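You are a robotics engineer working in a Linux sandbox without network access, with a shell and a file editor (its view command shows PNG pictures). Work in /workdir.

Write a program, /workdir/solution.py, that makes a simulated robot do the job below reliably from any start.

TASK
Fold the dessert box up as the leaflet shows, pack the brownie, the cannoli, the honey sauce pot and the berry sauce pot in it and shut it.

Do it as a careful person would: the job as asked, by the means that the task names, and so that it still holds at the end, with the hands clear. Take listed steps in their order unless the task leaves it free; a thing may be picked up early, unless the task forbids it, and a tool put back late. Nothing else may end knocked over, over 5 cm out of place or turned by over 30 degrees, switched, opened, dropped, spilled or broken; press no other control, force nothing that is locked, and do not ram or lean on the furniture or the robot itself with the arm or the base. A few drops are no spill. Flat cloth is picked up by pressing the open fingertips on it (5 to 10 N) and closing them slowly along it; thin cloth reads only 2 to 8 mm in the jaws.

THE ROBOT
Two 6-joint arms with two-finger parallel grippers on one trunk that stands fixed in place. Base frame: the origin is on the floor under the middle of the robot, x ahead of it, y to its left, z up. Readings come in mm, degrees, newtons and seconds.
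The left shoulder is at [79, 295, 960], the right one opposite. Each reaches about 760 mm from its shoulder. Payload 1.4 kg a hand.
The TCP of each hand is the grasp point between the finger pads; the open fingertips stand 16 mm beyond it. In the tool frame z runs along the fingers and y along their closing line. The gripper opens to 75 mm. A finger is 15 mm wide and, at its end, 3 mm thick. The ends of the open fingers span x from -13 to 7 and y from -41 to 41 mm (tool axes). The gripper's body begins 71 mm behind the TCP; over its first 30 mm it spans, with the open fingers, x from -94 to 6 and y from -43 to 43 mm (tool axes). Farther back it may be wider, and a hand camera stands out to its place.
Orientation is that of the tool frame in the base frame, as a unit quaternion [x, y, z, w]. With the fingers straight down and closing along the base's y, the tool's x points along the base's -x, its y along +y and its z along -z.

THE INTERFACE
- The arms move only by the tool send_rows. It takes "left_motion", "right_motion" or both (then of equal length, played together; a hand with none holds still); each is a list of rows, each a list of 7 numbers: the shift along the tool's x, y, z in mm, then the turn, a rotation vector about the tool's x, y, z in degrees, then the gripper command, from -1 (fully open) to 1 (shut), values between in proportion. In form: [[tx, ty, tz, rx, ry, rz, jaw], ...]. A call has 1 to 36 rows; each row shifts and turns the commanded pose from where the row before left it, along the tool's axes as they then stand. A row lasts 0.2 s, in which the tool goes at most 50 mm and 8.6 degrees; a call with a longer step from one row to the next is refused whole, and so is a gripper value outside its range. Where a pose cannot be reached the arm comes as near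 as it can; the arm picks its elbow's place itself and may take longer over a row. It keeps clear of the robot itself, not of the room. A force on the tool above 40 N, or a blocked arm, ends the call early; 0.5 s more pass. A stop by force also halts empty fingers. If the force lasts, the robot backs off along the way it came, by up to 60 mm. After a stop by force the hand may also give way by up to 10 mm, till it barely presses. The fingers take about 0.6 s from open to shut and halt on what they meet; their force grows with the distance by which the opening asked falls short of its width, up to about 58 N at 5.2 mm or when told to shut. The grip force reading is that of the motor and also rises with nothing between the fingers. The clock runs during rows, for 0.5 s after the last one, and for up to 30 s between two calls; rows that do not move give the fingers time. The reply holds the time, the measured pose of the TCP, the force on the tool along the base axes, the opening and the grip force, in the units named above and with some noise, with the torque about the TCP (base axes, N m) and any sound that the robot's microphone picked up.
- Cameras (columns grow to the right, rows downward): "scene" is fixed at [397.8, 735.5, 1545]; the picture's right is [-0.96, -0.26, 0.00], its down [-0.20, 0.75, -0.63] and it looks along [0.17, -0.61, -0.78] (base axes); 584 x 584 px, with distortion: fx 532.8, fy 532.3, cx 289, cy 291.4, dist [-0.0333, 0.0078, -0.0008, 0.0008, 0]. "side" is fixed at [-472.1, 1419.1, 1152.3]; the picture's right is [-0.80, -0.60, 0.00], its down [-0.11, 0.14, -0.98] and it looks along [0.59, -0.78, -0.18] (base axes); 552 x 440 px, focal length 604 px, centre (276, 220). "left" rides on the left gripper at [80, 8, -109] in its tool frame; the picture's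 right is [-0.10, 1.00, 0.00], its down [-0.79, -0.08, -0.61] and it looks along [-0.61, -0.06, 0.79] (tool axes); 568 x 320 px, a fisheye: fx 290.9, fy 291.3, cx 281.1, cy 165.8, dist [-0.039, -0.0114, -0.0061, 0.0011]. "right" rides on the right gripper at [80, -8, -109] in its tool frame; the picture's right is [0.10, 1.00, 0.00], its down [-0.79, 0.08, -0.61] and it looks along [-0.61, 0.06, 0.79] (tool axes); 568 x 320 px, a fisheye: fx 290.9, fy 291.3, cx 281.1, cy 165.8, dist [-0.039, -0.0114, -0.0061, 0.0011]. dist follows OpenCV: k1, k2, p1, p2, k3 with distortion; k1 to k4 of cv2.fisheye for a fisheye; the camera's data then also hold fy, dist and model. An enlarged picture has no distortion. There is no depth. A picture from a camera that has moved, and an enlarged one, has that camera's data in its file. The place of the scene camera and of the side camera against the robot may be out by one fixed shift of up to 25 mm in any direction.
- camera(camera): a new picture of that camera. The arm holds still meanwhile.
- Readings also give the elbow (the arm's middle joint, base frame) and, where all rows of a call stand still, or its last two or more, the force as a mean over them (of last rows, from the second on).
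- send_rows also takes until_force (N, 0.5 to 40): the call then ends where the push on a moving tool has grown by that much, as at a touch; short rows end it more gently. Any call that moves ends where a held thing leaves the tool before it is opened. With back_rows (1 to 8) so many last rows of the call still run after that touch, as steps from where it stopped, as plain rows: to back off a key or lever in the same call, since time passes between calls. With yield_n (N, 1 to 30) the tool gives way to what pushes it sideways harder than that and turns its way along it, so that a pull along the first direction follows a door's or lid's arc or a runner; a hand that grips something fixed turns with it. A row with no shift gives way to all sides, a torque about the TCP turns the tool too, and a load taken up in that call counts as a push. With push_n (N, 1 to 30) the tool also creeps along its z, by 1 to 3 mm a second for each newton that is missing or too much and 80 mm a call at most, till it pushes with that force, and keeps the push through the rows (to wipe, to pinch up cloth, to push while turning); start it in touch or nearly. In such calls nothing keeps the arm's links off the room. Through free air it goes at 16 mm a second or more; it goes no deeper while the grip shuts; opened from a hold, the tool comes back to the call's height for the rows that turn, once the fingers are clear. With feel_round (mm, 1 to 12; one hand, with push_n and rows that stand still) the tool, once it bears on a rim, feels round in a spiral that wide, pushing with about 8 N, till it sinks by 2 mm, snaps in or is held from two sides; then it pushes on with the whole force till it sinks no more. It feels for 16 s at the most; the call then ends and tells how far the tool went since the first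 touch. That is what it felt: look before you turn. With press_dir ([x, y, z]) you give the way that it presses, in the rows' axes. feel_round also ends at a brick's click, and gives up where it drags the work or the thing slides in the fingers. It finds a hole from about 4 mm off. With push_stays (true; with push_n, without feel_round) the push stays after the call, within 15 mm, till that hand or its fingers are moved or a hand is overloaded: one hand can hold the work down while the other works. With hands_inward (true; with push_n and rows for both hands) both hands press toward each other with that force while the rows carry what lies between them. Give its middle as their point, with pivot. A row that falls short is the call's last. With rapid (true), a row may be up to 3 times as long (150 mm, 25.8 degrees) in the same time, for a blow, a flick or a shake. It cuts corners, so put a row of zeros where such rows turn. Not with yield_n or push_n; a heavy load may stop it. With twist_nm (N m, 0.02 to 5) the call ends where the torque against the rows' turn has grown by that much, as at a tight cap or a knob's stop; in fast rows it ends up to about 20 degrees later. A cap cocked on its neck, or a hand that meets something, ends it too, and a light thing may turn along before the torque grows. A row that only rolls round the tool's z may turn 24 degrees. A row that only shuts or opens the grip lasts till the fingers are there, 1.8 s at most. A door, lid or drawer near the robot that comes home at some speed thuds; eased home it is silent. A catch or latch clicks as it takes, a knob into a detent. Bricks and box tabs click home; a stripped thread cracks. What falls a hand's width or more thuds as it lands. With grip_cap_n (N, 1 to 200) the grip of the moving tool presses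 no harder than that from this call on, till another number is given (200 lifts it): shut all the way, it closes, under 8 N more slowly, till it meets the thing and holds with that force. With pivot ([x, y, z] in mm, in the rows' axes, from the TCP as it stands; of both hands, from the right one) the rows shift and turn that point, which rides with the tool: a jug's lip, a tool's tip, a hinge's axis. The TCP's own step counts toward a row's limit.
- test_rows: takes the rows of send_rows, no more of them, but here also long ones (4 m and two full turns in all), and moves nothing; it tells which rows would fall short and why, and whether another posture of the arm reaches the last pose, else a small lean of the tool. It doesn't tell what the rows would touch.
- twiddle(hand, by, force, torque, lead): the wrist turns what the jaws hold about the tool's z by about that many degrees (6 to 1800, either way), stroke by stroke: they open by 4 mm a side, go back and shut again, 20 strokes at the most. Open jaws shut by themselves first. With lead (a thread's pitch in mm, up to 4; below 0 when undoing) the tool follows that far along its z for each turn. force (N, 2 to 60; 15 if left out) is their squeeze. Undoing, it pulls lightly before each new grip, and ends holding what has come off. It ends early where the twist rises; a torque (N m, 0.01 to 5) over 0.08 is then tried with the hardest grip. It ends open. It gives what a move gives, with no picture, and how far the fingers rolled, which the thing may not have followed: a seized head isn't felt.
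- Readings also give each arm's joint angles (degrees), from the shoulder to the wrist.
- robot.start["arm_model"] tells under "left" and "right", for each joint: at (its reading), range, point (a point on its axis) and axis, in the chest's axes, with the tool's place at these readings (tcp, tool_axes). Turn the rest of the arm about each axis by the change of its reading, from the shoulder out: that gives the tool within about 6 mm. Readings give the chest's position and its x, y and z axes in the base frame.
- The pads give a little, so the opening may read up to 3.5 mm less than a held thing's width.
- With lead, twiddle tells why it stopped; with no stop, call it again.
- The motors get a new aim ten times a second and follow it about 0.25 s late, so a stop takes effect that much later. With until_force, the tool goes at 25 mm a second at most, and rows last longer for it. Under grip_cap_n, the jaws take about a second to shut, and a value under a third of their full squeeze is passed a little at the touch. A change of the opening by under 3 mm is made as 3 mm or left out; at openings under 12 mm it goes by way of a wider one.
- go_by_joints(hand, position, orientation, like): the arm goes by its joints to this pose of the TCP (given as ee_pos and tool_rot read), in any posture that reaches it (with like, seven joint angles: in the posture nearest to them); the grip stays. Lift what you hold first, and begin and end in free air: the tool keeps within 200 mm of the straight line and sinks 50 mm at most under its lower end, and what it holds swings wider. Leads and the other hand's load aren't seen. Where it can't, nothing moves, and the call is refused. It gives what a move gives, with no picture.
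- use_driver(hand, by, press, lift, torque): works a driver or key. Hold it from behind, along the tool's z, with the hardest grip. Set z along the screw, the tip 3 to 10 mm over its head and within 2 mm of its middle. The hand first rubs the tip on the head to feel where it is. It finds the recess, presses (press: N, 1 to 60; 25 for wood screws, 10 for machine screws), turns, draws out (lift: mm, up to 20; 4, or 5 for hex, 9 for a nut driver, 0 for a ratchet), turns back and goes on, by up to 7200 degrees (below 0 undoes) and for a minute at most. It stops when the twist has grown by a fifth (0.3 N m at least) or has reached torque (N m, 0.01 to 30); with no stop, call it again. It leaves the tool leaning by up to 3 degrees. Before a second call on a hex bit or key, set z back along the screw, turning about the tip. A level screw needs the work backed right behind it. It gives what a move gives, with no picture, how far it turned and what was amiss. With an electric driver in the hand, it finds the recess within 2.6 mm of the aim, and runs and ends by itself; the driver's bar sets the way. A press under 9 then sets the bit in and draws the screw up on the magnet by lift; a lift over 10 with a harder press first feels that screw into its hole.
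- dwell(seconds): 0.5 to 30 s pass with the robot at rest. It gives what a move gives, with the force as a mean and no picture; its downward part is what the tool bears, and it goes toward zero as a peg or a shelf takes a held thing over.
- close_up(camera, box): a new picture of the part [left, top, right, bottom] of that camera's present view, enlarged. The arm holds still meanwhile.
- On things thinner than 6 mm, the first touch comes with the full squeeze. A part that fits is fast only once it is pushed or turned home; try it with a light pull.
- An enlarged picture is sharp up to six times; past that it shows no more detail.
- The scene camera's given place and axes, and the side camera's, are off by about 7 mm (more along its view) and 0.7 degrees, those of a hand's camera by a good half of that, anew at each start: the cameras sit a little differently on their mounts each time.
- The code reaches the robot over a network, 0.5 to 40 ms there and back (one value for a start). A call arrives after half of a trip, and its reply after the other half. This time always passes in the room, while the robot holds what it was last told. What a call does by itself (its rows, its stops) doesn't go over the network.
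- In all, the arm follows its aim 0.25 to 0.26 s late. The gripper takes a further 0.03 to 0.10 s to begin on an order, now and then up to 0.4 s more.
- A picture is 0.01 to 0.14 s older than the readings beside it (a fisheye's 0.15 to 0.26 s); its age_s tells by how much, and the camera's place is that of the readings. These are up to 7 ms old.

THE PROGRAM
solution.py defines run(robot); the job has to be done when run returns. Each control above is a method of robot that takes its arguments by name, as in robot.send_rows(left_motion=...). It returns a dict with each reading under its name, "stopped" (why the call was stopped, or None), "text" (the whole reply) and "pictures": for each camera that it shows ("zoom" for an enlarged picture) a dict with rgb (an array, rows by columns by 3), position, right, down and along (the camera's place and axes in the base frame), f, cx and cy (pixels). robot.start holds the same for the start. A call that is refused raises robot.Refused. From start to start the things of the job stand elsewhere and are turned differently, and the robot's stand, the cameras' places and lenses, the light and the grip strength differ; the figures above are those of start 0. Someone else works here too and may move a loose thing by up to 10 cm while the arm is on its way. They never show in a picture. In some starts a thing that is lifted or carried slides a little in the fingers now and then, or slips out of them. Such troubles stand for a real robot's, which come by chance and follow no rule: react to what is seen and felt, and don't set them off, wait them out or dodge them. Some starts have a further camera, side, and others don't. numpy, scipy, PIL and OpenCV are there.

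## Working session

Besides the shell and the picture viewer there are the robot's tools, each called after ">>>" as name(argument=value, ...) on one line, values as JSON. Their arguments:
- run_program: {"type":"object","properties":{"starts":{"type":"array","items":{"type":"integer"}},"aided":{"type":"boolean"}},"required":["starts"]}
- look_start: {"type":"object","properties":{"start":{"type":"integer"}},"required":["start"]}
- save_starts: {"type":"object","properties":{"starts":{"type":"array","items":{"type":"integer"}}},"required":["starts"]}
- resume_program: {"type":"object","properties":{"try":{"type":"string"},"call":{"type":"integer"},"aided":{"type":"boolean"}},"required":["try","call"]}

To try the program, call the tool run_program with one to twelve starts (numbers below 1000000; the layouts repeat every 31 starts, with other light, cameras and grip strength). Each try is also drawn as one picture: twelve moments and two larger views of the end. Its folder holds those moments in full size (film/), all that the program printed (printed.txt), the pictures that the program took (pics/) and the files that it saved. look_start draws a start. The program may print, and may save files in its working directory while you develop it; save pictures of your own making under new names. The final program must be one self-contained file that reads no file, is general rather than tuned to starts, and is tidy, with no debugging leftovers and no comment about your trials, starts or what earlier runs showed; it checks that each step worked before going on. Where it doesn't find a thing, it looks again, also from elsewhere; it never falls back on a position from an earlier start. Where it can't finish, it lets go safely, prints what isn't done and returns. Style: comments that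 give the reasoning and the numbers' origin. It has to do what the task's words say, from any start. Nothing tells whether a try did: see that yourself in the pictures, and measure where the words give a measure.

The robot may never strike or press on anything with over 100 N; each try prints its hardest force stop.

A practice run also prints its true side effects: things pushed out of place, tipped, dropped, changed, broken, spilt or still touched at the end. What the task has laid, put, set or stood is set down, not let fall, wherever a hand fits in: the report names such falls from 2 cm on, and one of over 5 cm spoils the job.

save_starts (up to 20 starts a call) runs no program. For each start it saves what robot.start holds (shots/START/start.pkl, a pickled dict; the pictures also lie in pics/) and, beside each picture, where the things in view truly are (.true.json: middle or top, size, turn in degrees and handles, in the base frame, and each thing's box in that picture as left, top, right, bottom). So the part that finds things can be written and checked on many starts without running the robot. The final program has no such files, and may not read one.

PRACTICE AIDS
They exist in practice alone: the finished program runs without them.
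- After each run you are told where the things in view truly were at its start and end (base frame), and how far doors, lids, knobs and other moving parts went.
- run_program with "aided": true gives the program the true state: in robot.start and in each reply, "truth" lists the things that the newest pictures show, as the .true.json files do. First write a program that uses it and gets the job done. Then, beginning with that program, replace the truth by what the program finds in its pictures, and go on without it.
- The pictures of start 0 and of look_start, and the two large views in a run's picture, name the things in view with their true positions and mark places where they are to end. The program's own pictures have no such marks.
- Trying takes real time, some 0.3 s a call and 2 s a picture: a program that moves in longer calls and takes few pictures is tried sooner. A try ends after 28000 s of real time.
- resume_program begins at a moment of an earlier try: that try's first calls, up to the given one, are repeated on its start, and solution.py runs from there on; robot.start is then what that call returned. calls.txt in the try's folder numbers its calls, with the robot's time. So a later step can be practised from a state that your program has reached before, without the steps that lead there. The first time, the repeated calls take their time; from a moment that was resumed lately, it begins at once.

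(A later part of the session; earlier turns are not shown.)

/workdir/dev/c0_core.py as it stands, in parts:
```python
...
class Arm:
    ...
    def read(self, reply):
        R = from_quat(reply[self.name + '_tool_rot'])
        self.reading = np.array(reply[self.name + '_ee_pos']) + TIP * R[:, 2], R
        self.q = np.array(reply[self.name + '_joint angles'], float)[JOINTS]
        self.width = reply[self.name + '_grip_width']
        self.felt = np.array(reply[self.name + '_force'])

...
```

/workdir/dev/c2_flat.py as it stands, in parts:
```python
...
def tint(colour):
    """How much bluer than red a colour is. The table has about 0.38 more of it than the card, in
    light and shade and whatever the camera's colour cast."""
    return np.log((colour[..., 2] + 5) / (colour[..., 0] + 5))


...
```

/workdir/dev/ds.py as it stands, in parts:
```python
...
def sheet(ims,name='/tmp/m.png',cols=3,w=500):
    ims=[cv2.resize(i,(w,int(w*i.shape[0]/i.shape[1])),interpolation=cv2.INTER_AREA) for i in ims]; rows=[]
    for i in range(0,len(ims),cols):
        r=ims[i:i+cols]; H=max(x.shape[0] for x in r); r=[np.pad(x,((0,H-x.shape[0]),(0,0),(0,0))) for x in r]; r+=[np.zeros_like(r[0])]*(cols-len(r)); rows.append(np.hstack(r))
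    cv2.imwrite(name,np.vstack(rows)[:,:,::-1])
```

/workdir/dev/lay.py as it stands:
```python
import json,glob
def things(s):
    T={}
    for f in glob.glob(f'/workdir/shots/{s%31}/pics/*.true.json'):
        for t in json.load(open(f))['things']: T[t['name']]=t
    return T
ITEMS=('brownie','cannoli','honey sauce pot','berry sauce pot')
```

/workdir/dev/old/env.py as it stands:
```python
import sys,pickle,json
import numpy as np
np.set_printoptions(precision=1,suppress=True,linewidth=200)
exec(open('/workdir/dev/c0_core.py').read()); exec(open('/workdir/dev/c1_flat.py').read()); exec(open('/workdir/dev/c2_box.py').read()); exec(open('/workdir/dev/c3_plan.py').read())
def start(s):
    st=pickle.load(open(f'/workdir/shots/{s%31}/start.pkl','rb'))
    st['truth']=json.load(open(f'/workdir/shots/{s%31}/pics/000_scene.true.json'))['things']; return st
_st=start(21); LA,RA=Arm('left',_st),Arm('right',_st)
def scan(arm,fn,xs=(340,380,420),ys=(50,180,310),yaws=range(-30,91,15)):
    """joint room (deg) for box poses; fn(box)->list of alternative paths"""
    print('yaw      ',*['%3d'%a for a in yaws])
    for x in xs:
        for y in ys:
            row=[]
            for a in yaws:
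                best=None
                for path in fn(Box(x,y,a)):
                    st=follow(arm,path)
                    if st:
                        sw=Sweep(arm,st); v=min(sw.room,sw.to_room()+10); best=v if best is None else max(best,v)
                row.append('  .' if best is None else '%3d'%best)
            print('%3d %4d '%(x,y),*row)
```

```bash
cd /workdir && cat dev/c4_paths.py; cat dev/c3_plan.py
```

```text
# ---------------------------------------------------------------- the paths of the fingers

# A crease yields from about 14 degrees on, at 0.1 (ears) to 0.3 N m (walls, lid). Held for 5 s or
# more, it springs back to about 0.55 of the angle, so a right angle takes bending to 160.
# Most paths come in parts, between which the readings are looked at. Points and forces are in
# the box frame; an option is a choice of posture that does not change what the card feels.

class Grip:
    """A pinch on the front wall, or on the finished right wall, by which the box is held and slid."""

    def __init__(self, arm, wall, side, along, at, height=30):
        self.arm, self.wall, self.side, self.along, self.at, self.height = arm, wall, side, along, at, height

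    def pose(self, box, angle=90, press=0, lift=0):
        """With the front wall at `angle`; `lift` raises this wall, tipping the box on its far edge."""
        force = -press * Z
        if self.wall == 'front':
            W = rot(Y, angle - 90)
            R = W @ rot(X, self.along) @ astride(-X, 0, self.side)
            p = np.array([-64, self.at, CARD / 2]) + W @ (self.height * Z)
            return box.pose(p + [128 - np.sqrt(128 ** 2 - lift ** 2), 0, lift], R, 0, None, force)
        # The moment moves the centre of pressure 60 mm in, or the left side would stand free.
        W, foot = rot(X, lift / 8), np.array([0, -104, 0])
        p = foot + W @ (np.array([self.at, -100, self.height]) - foot)
        R = W @ rot(Y, -self.along) @ astride(-Y, 0, -1)
        return box(p), box.R @ R, 0, np.r_[box.R @ force, box.R @ (-60 * press * X)]

    def approach(self, box):
        """Above the wall, astride it, and shut. A wall that leans out is taken more upright than it
        stands, so that the lower finger scoops it up."""
        angle = box.angles['front'] if self.wall == 'front' else 90
        shut = self.pose(box, min(90, angle + 24))
        p = self.pose(box, min(90, angle + 8))[0] if angle < 70 else self.pose(box, min(90, angle))[0]
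        around = p, shut[1], 50 if angle < 70 else 38, NO_FORCE
        return [drawn_back(around, 65), around, shut]

    def locate(self, box):
        """The box where the hand says that it is."""
        p, R = self.arm.pose()
        normal = box.R[:, 0 if self.wall == 'front' else 1]
        felt = R[:, 1] * np.sign(R[:, 1] @ normal)
        yaw = box.place[2] + (azimuth(felt) - azimuth(normal) + 180) % 360 - 180
        if self.wall == 'front':
            box = box.folded({'front': 90 - np.degrees(np.arcsin(felt[2]))})
        shift = p - self.pose(box.at((0, 0, yaw)), box.angles['front'])[0]
        return box.at((*shift[:2], yaw))


def grips(arm, wall):
    """Pinches that lean the hand away from the other one; the front wall's middle has a notch."""
    if wall == 'right':
        return [(abs(a - 35) / 10 + abs(x + 20) / 20, Grip(arm, wall, -1, a, x, 33))
                for a in (25, 35, 45) for x in (-15, -25, -35)]
    return [(abs(a - 25) / 10 + abs(y - 35) / 10, Grip(arm, wall, k, -arm.side * a, arm.side * y, 33))
            for k in (1, -1) for a in (0, 15, 25, 35, -15) for y in (35, 50, 65)]


def stroke(box, out, option, thumb, angle, gap, press=0, jaw=None):
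    """One finger, the thumb, stands by a crease, and the other beyond the flat panel's edge. As the
    hand rolls about the thumb by `angle`, that finger takes the edge up with it. The hand also pulls
    a little inwards, which keeps the thumb from creeping onto the panel."""
    return box.pose(thumb, astride(out, -angle, *option), gap, -out, -press * (Z + 0.18 * out), jaw)


def stroke_path(box, out, thumb, top, option):
    at = partial(stroke, box, out, option)
    return [at(thumb + 45 * Z, -3, 75), at(thumb, -3, 75, 20), at(thumb, top, 60, 20)]


def swing_parts(box, option):
    """Pinch the raised tuck flap and swing it up and over: lid and back wall follow as one plate."""
    def at(plate, flap, force=0, gap=0, shift=0):
        p = np.array([64 + shift, 40, CARD / 2]) + rot(-Y, plate) @ (189.5 * X) + rot(-Y, flap) @ (22 * X)
        return box.pose(p, astride(X, 90 - flap, *option), gap, None, rot(-Y, plate) @ (force * Z))
    now = box.angles['back']
    around = at(now, np.interp(now, [0, 20, 95], [90, 100, 148]), gap=66, shift=8)
    up = [at(a, np.interp(a, [0, 20, 95], [90, 100, 148]), 1.6) for a in (10, 20, 35, 50, 65, 80, 95) if a > now]
    return [[drawn_back(around, 60)], [around], [at(now, np.interp(now, [0, 20, 95], [90, 100, 148]))], up,
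            [at(80, 140, 1), at(65, 128), at(52, 116)]]


def over_parts(box, option):
    """The leading finger of the open hand pushes that plate upright by its top, then slides down to
    the back wall and bends it over. It comes down late, so that the push never has over 3 N along
    the table: more would turn the blank about the holding finger."""
    side, along, tilt = option
    R, hinge, now = rot(X, along) @ astride(X, tilt, side), np.array([64, 40, CARD / 2]), box.angles['back']

    def at(angle, radius, force=0, out=0, up=0):
        return box.pose(hinge + rot(-Y, angle) @ [radius, 0, -4 - out] + up * Z, R, 75, -X, rot(-Y, angle) @ (force * Z))

    def top(angle, force=0, out=0, up=-34):
        return box.pose(hinge + rot(-Y, angle) @ (190 * X) + [9 + out, 0, up], R, 75, -X, -force * X)
    start = min(now, 88)
    return [[top(start, 0, 27, 70)], [top(start, 0, 27), top(start, 1)],
            [top(a, 1.5) for a in (60, 75, 90) if a > start] + [at(100, 145, 1.5), at(108, 120, 1.7)],
            [at(120, 105, 2)], [at(134, 75, 3.5)], [at(143, 54, 7)], [at(157, 54, 9)], [at(157, 54, 9)],
            [at(135, 54, 4), at(110, 54, 1), at(95, 54, 0, 15), at(90, 60, 0, 35, 70)]]


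def hold_path(box, option):
    """Press the card on the table with the shut fingers; partly along them, as the wrist is weak across them."""
    point, towards, tilt, roll = option
    point, R = np.array([*point, CARD]), leaning(towards, tilt, roll)
    return [box.pose(point + 45 * Z, R, 0), box.pose(point, R, 0, None, 18 * unit(0.4 * R[:, 2] - 0.6 * Z))]


def ear_parts(box, arm, wall, option):
    """The shut fingers push an ear in, to 160 degrees: it comes to rest at 95 and creeps on to 82."""
    side, end, ear = arm.side, 1 if wall == 'back' else -1, '%s %s ear' % (arm.name, wall)
    first, last, tilt, roll, last_roll = option

    def at(angle, force, out=0, y=141):
        bent, t = box.folded({ear: angle, wall: min(box.angles[wall], 90)} if angle > 0 else {ear: angle}), np.clip(angle / 150, 0, 1)
        p = box.local(bent.on(ear, [end * 88, side * (134 if angle > 30 else y), -5 - out]))
        R = leaning(side * (first + t * (last - first)), tilt, side * (roll + t * (last_roll - roll)))
        return box.pose(p, R, 0, None, box.R.T @ bent.frame(ear)[0] @ (force * Z))
    # A back ear has been bent backwards, so the fingers begin beyond its whole length. In front,
    # their shanks lead their tips.
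    behind, most = (at(0, 0, 66, 131), 160) if wall == 'back' else (at(0, 0, 20), 152)
    return [[drawn_back(behind, 55)], [behind], [at(0, 0, 15, 134), at(0, 0.5), at(25, 1)], [at(50, 1.2), at(75, 1.2)],
            [at(95, 1.2), at(115, 1.2)], [at(135, 1.5), at(most, 1.8)], [at(most, 1.8)],
            [at(130, 1), at(100, 0), at(75, 0), at(65, 0, 25)]]


def sweep_parts(box, arm, option):
    """The shut fingers go under the side flap, lift it by its end and bend it over the ears. They
    follow the curve that the three creases take by themselves, or the flap would slide off them."""
    out, side = arm.side * Y, arm.side

    def at(z, y):
        return box.pose([-15, side * y, z], astride(out, 50, *option), 0)

    def on(outer, inner, tilt, radius=57, force=2.0):
        """On the inner wall; both angles are from the table."""
        W, V = rot(cross(out, Z), outer), rot(cross(out, Z), inner)
        p = np.array([-15, side * 103, CARD / 2]) + W @ (65 * out) + V @ (radius * out - 4 * Z)
        return box.pose(p, astride(out, tilt, *option), 0, None, V @ (force * Z))
    return [[at(30, 275)], [at(13, 262), at(11, 226)], [on(12, 17, 50, force=1)], [on(30, 36, 50, force=1.3)],
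            [on(52, 58, 50, force=1), on(72, 83, 50, force=1.5)], [on(90, 112, 50), on(90, 135, 48, 54)],
            [on(90, 165, 42, 52, 2.5)], [on(90, 197, 36, 50, 3)],
            [on(88, 160, 42, 52, 1), on(70, 125, 46, 54, 0), at(125, 160), at(150, 200)]]


def roll_parts(box, arm, option):
    """The leading finger of the open hand rolls the inner wall over the ears and down, while the
    trailing one keeps the outer wall upright; then the jaws shut on the double wall."""
    out, side, (along, first_along, x) = arm.side * Y, arm.side, option

    def on(outer, inner, tilt, gap=75, force=0.0, off=0, up=0):
        W, V = rot(cross(out, Z), outer), rot(cross(out, Z), inner)
        p = np.array([x, side * 103, CARD / 2 + up]) + W @ (65 * out) + V @ (52 * out - (6 + off) * Z)
        R = rot(Y, -np.interp(tilt, [0, 40], [along, first_along])) @ astride(out, tilt, side)
        return box.pose(p, R, gap, -out, V @ (force * Z))

    def at(z, tilt, gap, inward, down, t=1.0, jaw=None):
        """By the trailing finger. The hand lies flatter as it sinks, to bring its palm over the fold."""
        R = rot(Y, -np.interp(tilt, [3, 40], [along + t * (42 - along), first_along])) @ astride(out, tilt, side)
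        return box.pose([x + t * (36 - x), side * 105, z], R, gap, out, [0, -side * inward, -down], jaw)
    if box.angles[arm.name + ' inner'] < 30:
        upright = [[on(68, 125, 40, force=1.5), on(86, 160, 38, force=2)], [on(90, 184, 24, 70, 2.5)]]
    else:       # once rolled, the inner wall no longer brings the outer one up: it would jam on the ears
        upright = [[on(68, 125, 40), at(44, 40, 66, 7, 0, 0)], [at(48, 22, 64, 7, 0, 0)]]
    return [[on(45, 95, 40, off=20, up=30)], [on(45, 95, 40, off=10)], *upright,
            [at(55, 3, 58, 6, 2, 0), at(48, 0, 56, 6, 5, 0.2), at(42, -2, 52, 6, 6, 0.4), at(33, -3, 46, 6, 5, 0.7),
             at(22, -4, 38, 5, 3), at(16, -4, 32, 4, 1)],
            [at(15, -4, 20, 2, -1), at(15, -1, 9, 1, -3, jaw=0)]]


def palm(box, arm, y, force, tilt, gap, up=0):
    """With the fingers astride the double wall at y, the edge of the hand's body presses on its top."""
    R = rot(Y, -48) @ astride(arm.side * Y, tilt, arm.side)
    edge, force = R @ [6, 0, -87], force * unit(0.45 * R[:, 2] - 0.55 * Z)
    tips = np.array([40, arm.side * y - 0.5 * edge[1], 69 + up - edge[2]])
    return box(tips), box.R @ R, gap, np.r_[box.R @ force, box.R @ cross(edge, force)]


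def lean_parts(box, option):
    """The shut fingers push the lid back to 32 degrees; it rests at about 18."""
    def at(lid, force=0.0, off=0):
        p = box.local(box.folded({'lid': lid, 'back': 90}).on('lid', [128 + 70, 66, CARD + 3 + off]))
        return box.pose(p, leaning(*option), 0, None, rot(-Y, lid) @ (force * X))
    return [[drawn_back(at(0, 0, 25), 50)], [at(0, 0, 15)], [at(0), at(-16, 3.5)], [at(-30, 4)], [at(-32, 4)],
            [at(-18, 1), at(-8, 0, 15), drawn_back(at(0, 0, 25), 50)]]


def wing_parts(box, arm, option):
    """The far finger brings a wing round to the front, and the jaws pinch it flat on the lid: it
    comes to rest at about 102. The lid gives forward by 12 degrees on the way, and is held
    forward in the pinch, which takes out its backward lean."""
    side, name, (tilt, aside) = arm.side, arm.name + ' wing', option

    def at(wing, lid, gap, force=0.0, off=0, depth=42, height=58, turned=0.0, back=91, jaw=None):
        bent = box.folded({name: wing, 'lid': lid, 'back': back})
        p = box.local(bent.on(name, [128 + height, side * (92 + depth), -off]))
        R = rot(Z, -side * turned * aside) @ rot(X, -side * tilt) @ astride(-X, 0, -side)
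        return box.pose(p, R, gap, -X, force * (box.R.T @ bent.frame(name)[0] @ Z), jaw)
    now, lid = min(box.angles[name], 0), box.angles['lid']
    rest, held = 0.75 * lid, np.clip(-lid, 0, 12)
    behind = at(now, lid, 50, off=32, turned=1, back=box.angles['back'] - 3)
    return [[drawn_back(behind, 60)], [behind], [at(now, lid, 50, 1, 8, turned=1), at(20, rest + 11, 50, 2.2, 6, turned=1)],
            [at(45, rest + 13, 50, 3.5, 4, turned=1)], [at(70, rest + 8, 54, 4.5, 3, turned=0.5), at(95, rest, 54, 5, 2)],
            [at(115, rest - 2, 44, 5, 1, 38, 55), at(135, rest - 2, 32, 3, 0, 33, 52)],
            [at(155, rest, 20, 1, 0, 27, 48), at(178, rest, 6, 0, 0, 24, 46, jaw=0)],
            [at(178, held, 6, -0.4 * held, 0, 24, 46, jaw=0)],
            [at(150, 0, 45, 0, 0, 27, 46), at(120, 0, 65, 0, 0, 30, 46), at(100, 0, 70, 0, 8, 34, 46),
             at(95, 0, 70, 0, 55, 34, 46)]]


def on_flap(box, lid, flap, depth, off):
    """A point before the tuck flap's outer face, `depth` from its crease, in the box frame."""
    return box.local(box.folded({'lid': lid, 'flap': flap, 'back': 90}).on('flap', [254 + depth, 0, -off]))


def lower_parts(box, towards):
    """A fingertip at the root of the tuck flap brings the lid down to 68 degrees; it rests at 38.
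    It pushes mostly towards the lid's hinge, which keeps it from sliding and the box in place."""
    def at(lid, flap, off=0, inward=0.0, onward=0.0):
        return box.pose(on_flap(box, lid, flap, 15, 4 + off), leaning(towards, 40), 0, None,
                        rot(-Y, lid + 8) @ [-onward, 0, -inward])
    lid, flap = box.angles['lid'], box.angles['flap']
    way = [(14, 74, 0, 4, 1.5), (26, 74, 0, 4, 2), (38, 74, 0, 4, 2), (50, 72, 0, 3.5, 2), (60, 72, 0, 3, 2), (68, 72, 0, 3, 2)]
    return [[at(lid, flap, 40)], [at(lid, flap, 14)],
            [at(lid, flap), at(lid + 3, 70, 0, 3, 0.5)] + [at(*v) for v in way if v[0] > lid + 3],
            [at(60, 68, 0, 2, 1), at(48, 68, 0, 1, 0.5), at(42, 68, 8), at(35, 68, 30)]]


def back_stop(box, option, off=0, force=0.0, up=0):
    """The shut fingers stand behind the back wall, touching it at its middle."""
    R, balls = leaning(*option), hand_balls(0, -1)
    centres = np.array([65.4, 0, 42]) + balls[:, :3] @ R.T
    behind_wall = (centres[:, 2] - balls[:, 3] / 2 < 66) & (centres[:, 1] > -104)
    depth = np.where(behind_wall, 65.4 + balls[:, 3] - centres[:, 0], -99)
    first = depth.argmax()
    return box.pose([65.4 + depth[first] + off, -centres[first, 1] - 5, 42 + up], R, 0, None, -force * X)


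def shut_parts(box, option):
    """The near pad folds the tuck flap under to 115 degrees, leads it in behind the front wall,
    and the far fingertip presses the lid home."""
    def hand(tilt):
        return rot(-Y, tilt) @ rot(X, option[1]) @ astride(-X, 0, option[0])

    def at(lid, flap, inward=0.0, onward=0.0, off=0, tilt=30):
        return box.pose(on_flap(box, lid, flap, 40, off), hand(tilt), 55, -X, rot(-Y, lid + 17) @ [-onward, 0, -inward])

    def top(lid, force, up=0, tilt=12):
        return box.pose(np.array([64, 0, 65.4 + up]) + rot(-Y, lid) @ [3, 0, 75], hand(tilt), 75, X, -force * Z)
    lid, flap = box.angles['lid'], box.angles['flap']
    return [[at(lid, flap, off=55)], [at(lid, flap, off=16)], [at(lid, flap), at(lid, 80, 2.5)], [at(lid + 2, 98, 5)],
            [at(lid + 4, 115, 8)], [at(lid + 6, 115, 8, 0.5)], [at(56, 115, 8, 1)], [at(63, 115, 8, 1.5)],
            [at(69, 112, 7.5, 2, tilt=27)], [top(70, 3, tilt=17), top(72, 3)], [top(82, 6), top(90, 14)],
            [top(90, 0), top(90, 0, 60)]]


# ---------------------------------------------------------------- planning

ARM_GAP = 22    # the robot's own check between the arms is this much wider than my balls at worst
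AMPLE = 20      # more clearance than this counts no more
Plan = namedtuple('Plan', 'score option sweep')


class Sweep:
    """All the balls of an arm along its way, given as (joint readings, gap, force) steps."""

    def __init__(self, arm, steps):
        def balls(poses):
            each = [arm_balls(arm, *pose) for pose in poses]
            return np.vstack([b[0] for b in each]), np.concatenate([b[1] for b in each])
        self.arm, self.steps = arm, steps
        real = [step[:2] for step in steps]
        aimed = [(q + arm.lead(q, force), gap) for q, gap, force in steps if force.any()]
        self.centres, self.radii = balls(real)
        self.claimed = balls(real + aimed) if aimed else (self.centres, self.radii)     # the robot checks the aims
        self.room = min(arm.room(q) for q, _ in real + aimed)

    def to_arm(self, other):
        (a, r), (b, s) = self.claimed, other.claimed
        return (cdist(a, b) - r[:, None] - s).min() - ARM_GAP

    def to_box(self, box, panels=PANELS, thicker=0):
        """Clearance from these panels; balls up to radius `thicker` (the fingers' ends) may touch."""
        use = self.radii > thicker
        return (box.distance(self.centres[use], panels) - self.radii[use]).min()

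    def to_room(self, table, above=0):
        """Clearance of the hand's body from the table top, and of all from the things on it and
        from the robot's own shelf (x under 160, z from 800 to 865)."""
        x, _, z = self.centres.T
        shelf = np.hypot(np.maximum(x - 160, 0), np.maximum(np.abs(z - 832) - 33, 0)) - 17
        top = np.where((self.radii > 9) | (above > 0), z - TABLE - above - 5, np.inf)
        things = table.clearance(self.centres) + 5 if table else np.inf
        return (np.minimum(np.minimum(shelf, top), things) - self.radii).min()


def resting(arm):
    return Sweep(arm, [(arm.goal, arm.gap, arm.force)])


def together(*plans):
    """Several plans of one arm as one."""
    score = min(plan.score for plan in plans)
    if score == -np.inf:
        return Plan(score, None, None)
    steps = [step for plan in plans for step in plan.sweep.steps]
    return Plan(score, [plan.option for plan in plans], Sweep(plans[0].sweep.arm, steps))


def reach(arm, p, R):
    """Joint readings for a pose, or None."""
    away = p - arm.points[0]
    for roll in (50, -50):
        seed = np.array([0, 30, 85, 60, 90, roll], float)
        seed[0] = arm.at[0] + np.sign(arm.axes[0, 2]) * (azimuth(away) - azimuth(arm.points[3] - arm.points[0]))
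        q = arm.solve(p, R, seed)
        if q is not None:
            return q


def follow(arm, path, q=None):
    """Steps (joint readings, gap, force) at the poses of a path, or None where one is out of reach."""
    steps = []
    for p, R, gap, force in path:
        q = reach(arm, p, R) if q is None else arm.solve(p, R, q)
        if q is None:
            return None
        steps.append((q, gap, force))
    return steps


def ends(parts):
    return [part[-1] for part in parts]


def drawn_back(step, by):
    """The same step of a path, farther back along the fingers."""
    p, R, gap, _ = step
    return p - by * R[:, 2], R, gap, NO_FORCE


def parked(arm):
    """A pose out of the other arm's way and out of the view of the box."""
    return np.array([270, arm.side * 430, TABLE + 200]), rot(Z, arm.side * 20) @ DOWN


class Planner(Rig):
    """Chooses postures, ways through the air and places for the box."""

    def __init__(self, robot):
        super().__init__(robot)
        self.box = self.table = self.grip = None

    def busy(self, arm):
        return arm.force.any() or len(arm.load) or self.grip and self.grip.arm is arm

    def choose(self, arm, options, path, beside=None, boxes=(), panels=PANELS, things=True):
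        """The best of these (price, option) pairs: its path keeps farthest from the joints' limits,
        the room, the other arm (`beside`) and these panels of the boxes. A score of 0 means just clear."""
        best = Plan(-np.inf, None, None)
        for price, option in sorted(options, key=lambda pair: pair[0]):
            if AMPLE - price <= best.score:
                break
            steps = follow(arm, path(option))
            if steps is None:
                continue
            sweep = Sweep(arm, steps)
            score = min(AMPLE, 2 * (sweep.room - 6), sweep.to_room(things and self.table))
            if beside and score - price > best.score:
                score = min(score, sweep.to_arm(beside))
            for box in boxes:
                if score - price > best.score:
                    score = min(score, sweep.to_box(box, panels, 4) + (10 if len(boxes) == 1 else 0))
            if score - price > best.score:
                best = Plan(score - price, option, sweep)
        return best

    def site(self, liked, rate):
        """The best place for the box near the liked one, and the option that `rate` gave there.
        The box stays where it is if that will do."""
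        stride = np.array([15, 20, 6])
        places = np.array([self.box.place] + [liked + stride * v for v in product(range(-4, 7), range(-6, 10), range(-5, 6))])
        price = 0.7 * np.linalg.norm((places - liked) / stride, axis=1)
        price[0] = -8
        hope, enough = np.full(len(places), 12.0), 12.0
        best, rated = (-np.inf, None, None), 0
        while rated < 60:
            i = (hope - price).argmax()
            if hope[i] - price[i] <= best[0] + 1:
                break
            score, option = self.table.room_for(self.box.at(places[i])) - 10, None
            steep = 25
            if score - price[i] > best[0] + 1 and score > -12:
                reached, option = rate(self.box.at(places[i]))
                steep = steep if score < reached else 8
                score, rated = min(score, enough, max(reached, -30)), rated + 1
                if reached > -30 and score - price[i] > best[0]:
                    best = score - price[i], places[i], option
            # A place is hardly much better than its neighbour, which spares rating most of them.
            hope = np.minimum(hope, score + steep * np.linalg.norm((places - places[i]) / stride, axis=1))
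            hope[i] = -np.inf
        if best[1] is None:
            raise Failed('no place for the box is in reach')
        return best[1:]

    def route(self, place):
        """The box on its way to a place: straight there, or in a bow that keeps it off the other things."""
        def way(bow):
            return [self.box.at(self.box.place + t * (place - self.box.place) + 4 * t * (1 - t) * bow)
                    for t in np.linspace(0, 1, 9)]

        def merit(bow):
            return min(15, *map(self.table.room_for, way(bow)[1:-1])) - 0.03 * np.linalg.norm(bow)
        bows = [np.array(v) for v in product((0, -25, 25), (0, 30, 60), (0, -10, 10))]
        return way(bows[0] if merit(bows[0]) == 15 else max(bows, key=merit))

    def travel(self, arm, pose, wait=0):
        """Bring a hand through free air to a pose, round the box and the other arm."""
        gap = pose[2] if len(pose) > 2 else arm.gap
        q, idle = reach(arm, *pose[:2]), self.other(arm)
        if q is None:
            raise Failed('the %s arm does not reach %s' % (arm.name, np.round(pose[0])))
        if not self.busy(idle) and Sweep(arm, [(q, gap, NO_FORCE)]).to_arm(resting(idle)) < 10:
            self.park(idle)
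        other = resting(idle)
        if arm.lost:
            self.regain(arm)

        def clearance(q):
            sweep = Sweep(arm, [(q, g, NO_FORCE) for g in {arm.gap, gap}])
            return min(sweep.to_arm(other) + 15, sweep.to_box(self.box), sweep.to_room(self.table, 20) + 15)
        nodes = [arm.goal, q, reach(arm, *parked(arm))]
        for end in nodes[:2]:
            p, R = arm.true(end)[:2]
            home, aside = unit((arm.points[0] - p) * [1, 1, 0]), arm.side * Y
            for shift in (-70 * R[:, 2], 70 * Z, 150 * Z, 100 * Z + 90 * home, 190 * Z + 90 * home,
                          100 * Z + 130 * aside, 130 * aside + 60 * home):
                nodes.append(arm.solve(p + shift, R, end))
        nodes = [n for n in nodes if n is not None]
        slack = [min(25, clearance(n)) for n in nodes[:2]] + [25] * len(nodes)
        length = cdist(*[np.array(nodes) * [8, 7, 5, 3, 3, 2]] * 2)     # roughly mm at the hand
        cost, checked = length + 30, set()
        while True:     # shortest route; its legs are looked at only when they are wanted
            before = dijkstra(cost, indices=1, return_predecessors=True)[1]
            route = [0]
            while route[-1] != 1:
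                route.append(before[route[-1]])
            legs = [leg for leg in zip(route, route[1:]) if leg not in checked]
            if not legs:
                break
            for i, j in legs:
                t = np.linspace(0, 1, int(length[i, j] / 25) + 3)[1:-1]
                wanted = np.minimum(22, np.interp(t, [0, 0.3, 0.7, 1], [slack[i], 22, 22, slack[j]])) - 3
                line = nodes[i] + t[:, None] * (nodes[j] - nodes[i])
                short = max(w - clearance(v) for w, v in zip(wanted, line))
                cost[i, j] = cost[j, i] = length[i, j] + 30 + 100 * max(short, 0)
                checked |= {(i, j), (j, i)}
        self.swing(arm, [nodes[i] for i in route[1:]], gap, wait)

    def park(self, arm):
        if np.linalg.norm(arm.true(arm.goal)[0] - parked(arm)[0]) > 5:
            self.travel(arm, parked(arm))
```

```bash
cd /workdir && ls runs/071_start46/pics | grep scene | head; cat dev/ds.py; cat dev/env.py; cat dev/lg.py
```

```text
000_scene.json
000_scene.png
004_scene.json
004_scene.png
039_scene.json
039_scene.png
043_scene.json
043_scene.png
077_scene.json
077_scene.png
"""dataset helpers"""
exec(open('/workdir/dev/env.py').read())
SHORT={'front':'F','back':'B','lid':'lid','flap':'tk'}
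for n in SIDES: SHORT.update({n+' '+v:n[0]+k for k,v in dict(fe='front ear',be='back ear',O='outer',T='top',I='inner',w='wing').items()})
def files(run,s='*'): return sorted(glob.glob('/workdir/runs/%03d_start%s/see*.pkl'%(run,s)))
class Rec:
    def __init__(s,f):
        d=pickle.load(open(f,'rb')); s.__dict__.update(d); s.f=f; s.tag=f.split('/')[-2][:3]+'/'+f.split('start')[1].replace('/see',':')[:-4]; st=d['state']; s.arms={}
        for n in SIDES: a=Arm.__new__(Arm); a.__dict__.update(st[n]); s.arms[n]=a
        s.prior=Box(*st['box']); s.views=[]
        for v in d['views']:
            w=View.__new__(View); w.__dict__.update(v); w.rgb=cv2.imdecode(v['png'],1); w.smooth=cv2.GaussianBlur(w.rgb.astype(np.float32),(0,0),0.7)
            if w.name in SIDES: w.arm=s.arms[w.name]
            s.views.append(w)
        if s.kind=='sense': s.true=Box(*d['true'])
def draw(view,box,col=(255,0,0),im=None,k=1):
    im=cv2.resize(view.rgb,None,fx=k,fy=k,interpolation=cv2.INTER_CUBIC) if im is None else im
    for n in PANELS:
        px=view.project(box.on(n,EDGES[n][0]))
        for p in px[view.inside(px)]: cv2.circle(im,tuple(np.int32((p+.5)*k)),1,col,-1)
    return im
def sheet(ims,name='/tmp/m.png',cols=3,w=500):
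    ims=[cv2.resize(i,(w,int(w*i.shape[0]/i.shape[1])),interpolation=cv2.INTER_AREA) for i in ims]; rows=[]
    for i in range(0,len(ims),cols):
        r=ims[i:i+cols]; H=max(x.shape[0] for x in r); r=[np.pad(x,((0,H-x.shape[0]),(0,0),(0,0))) for x in r]; r+=[np.zeros_like(r[0])]*(cols-len(r)); rows.append(np.hstack(r))
    cv2.imwrite(name,np.vstack(rows)[:,:,::-1])
import sys,pickle,json,glob,time
for _f in sorted(glob.glob('/workdir/dev/c[0-9]_*.py')): exec(compile(open(_f).read(),_f,'exec'))
exec(open('/workdir/dev/lay.py').read())
np.set_printoptions(precision=1,suppress=True,linewidth=200)
def start(s):
    st=pickle.load(open(f'/workdir/shots/{s%31}/start.pkl','rb')); st['truth']=list(things(s).values()); return st
_st=start(21); LA,RA=Arm('left',_st),Arm('right',_st)
def made(**more):
    A={'front':90,'back':90,'lid':0,'flap':66}
    for n in SIDES: A.update({n+' front ear':90,n+' back ear':90,n+' outer':90,n+' top':90,n+' inner':90})
    return Box((0,0,0)).folded({**A,**more})
"""lg.py run start first last [l|r|lr] [finger dir e.g. -x]: per-call log in the true box frame"""
exec(open('/workdir/dev/env.py').read())
d=glob.glob('/workdir/runs/%03d_start%s'%(int(sys.argv[1]),sys.argv[2]))[0]; L=pickle.load(open(d+'/log.pkl','rb')); a,b=int(sys.argv[3]),int(sys.argv[4]); hands=sys.argv[5] if len(sys.argv)>5 else 'lr'
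fin={'-x':-X,'x':X,'y':Y,'-y':-Y}.get(sys.argv[6]) if len(sys.argv)>6 else None
SHORT={'front':'F','back':'B','lid':'lid','flap':'tk'}
for n in SIDES: SHORT.update({n+' '+v:n[0]+k for k,v in dict(fe='front ear',be='back ear',O='outer',T='top',I='inner',w='wing').items()})
T=L[-1].get('T')
if T is None: T=np.array([float(v) for v in re.search(r'T \[(.*?)\]',open(d+'/printed.txt').read())[1].split()])
st=start(int(sys.argv[2])); sp=glob.glob('/workdir/dev/ck/%s_*.pkl'%sys.argv[2]); st=pickle.load(open(sp[0],'rb'))['start'] if sp else st
A={n:Arm(n,st) for n in SIDES}; prev={}; pb=None; I=lambda v:'('+','.join('%d'%round(x) for x in v)+')'
for e in L:
    if e['n']<a-1 or e['n']>b: continue
    t=e['box']; box=Box((*(rot(Z,T[2])@(np.array([*t[:2],TABLE])-MIDDLE)+MIDDLE)[:2]+T[:2],t[3]+T[2])); out='%d %.0f %s:%d '%(e['n'],e['t'],*e['where'][0])
    for n,arm in A.items():
        if n[0] not in hands: continue
        arm.goal,arm.force,arm.gap,arm.errors=e['arms'][n]; arm.read(e['r']); g=arm.true(arm.goal)
        out+='%s%s e%s/%d f%s F%s w%.0f '%(n[0].upper(),I(box.tip(arm,fin)),I((arm.pose()[0]-g[0])@box.R),np.linalg.norm(rotvec(arm.pose()[1]@g[1].T)),I(arm.force[:3]@box.R),I(arm.felt@box.R),arm.width)
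    cur='box%s%s'%(I(box.place),' t%s'%t[4] if t[4] else '')
    if cur!=pb: out+=cur
    pb=cur; out+=''.join(' %s=%.0f'%(SHORT[k],v) for k,v in e['angles'].items() if abs(v-prev.get(k,v))>1.5)
    for k,v in e['angles'].items():
        if abs(v-prev.get(k,1e9))>1.5: prev[k]=v
    if e['n']>=a: print(out)
```

```bash
cd /workdir && cat > /tmp/a.py <<'E'
exec(open('/workdir/dev/ds.py').read())
ims=[]
for s in (46,49,51):
    a,b=[cv2.imread('/workdir/runs/071_start%d/pics/%03d_scene.png'%(s,n))[:,:,::-1] for n in (4,39)]
    ims+=[a,b,cv2.absdiff(a,b)*2]
sheet(ims,cols=3,w=400)
E
python3 /tmp/a.py
```

```text
[ WARN:0@0.469] global loadsave.cpp:275 findDecoder imread_('/workdir/runs/071_start51/pics/039_scene.png'): can't open/read file: check file path/integrity
Traceback (most recent call last):
  File "/tmp/a.py", line 4, in <module>
    a,b=[cv2.imread('/workdir/runs/071_start%d/pics/%03d_scene.png'%(s,n))[:,:,::-1] for n in (4,39)]
         ~~~~~~~~~~~~~~~~~~~~~~~~~~~~~~~~~~~~~~~~~~~~~~~~~~~~~~~~~~~~~~~~~^^^^^^^^^^
TypeError: 'NoneType' object is not subscriptable
```

View /tmp/m.png

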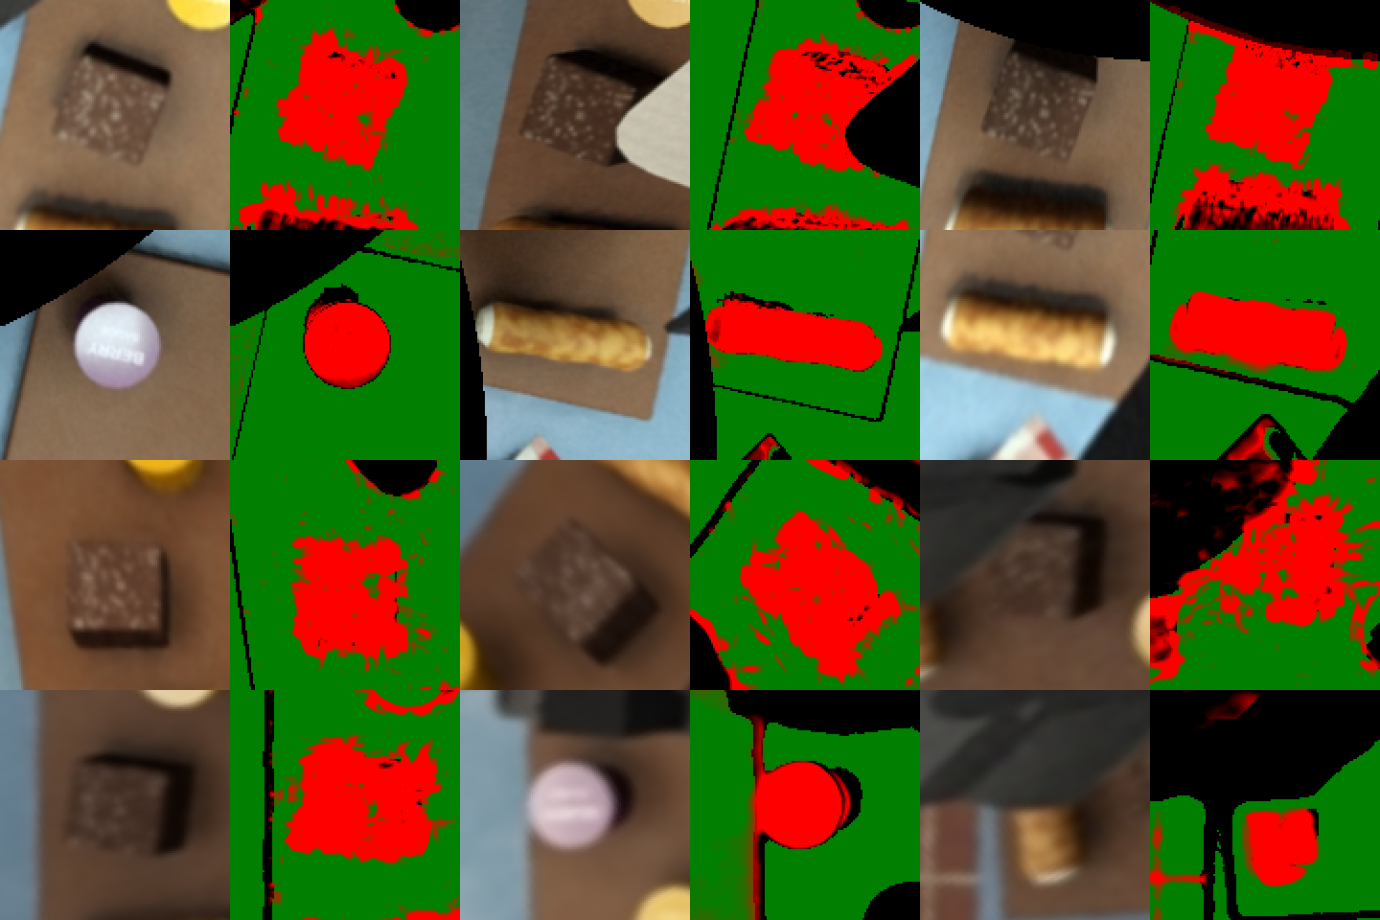

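```bash
cd /workdir && cat > /tmp/a.py <<'E'
exec(open('/workdir/dev/ds.py').read())
ims=[]
for s in (46,49,51):
    fs=sorted(glob.glob('/workdir/runs/071_start%d/pics/*_scene.png'%s))
    a,b=[cv2.imread(f)[:,:,::-1] for f in fs[1:3]]
    ch=np.uint8(np.abs(tint(a*1.)-tint(b*1.))>0.2)*255
    ims+=[a,b,np.dstack([ch]*3)]
sheet(ims,cols=3,w=330)
E
python3 /tmp/a.py
```

```text
(no output)
```

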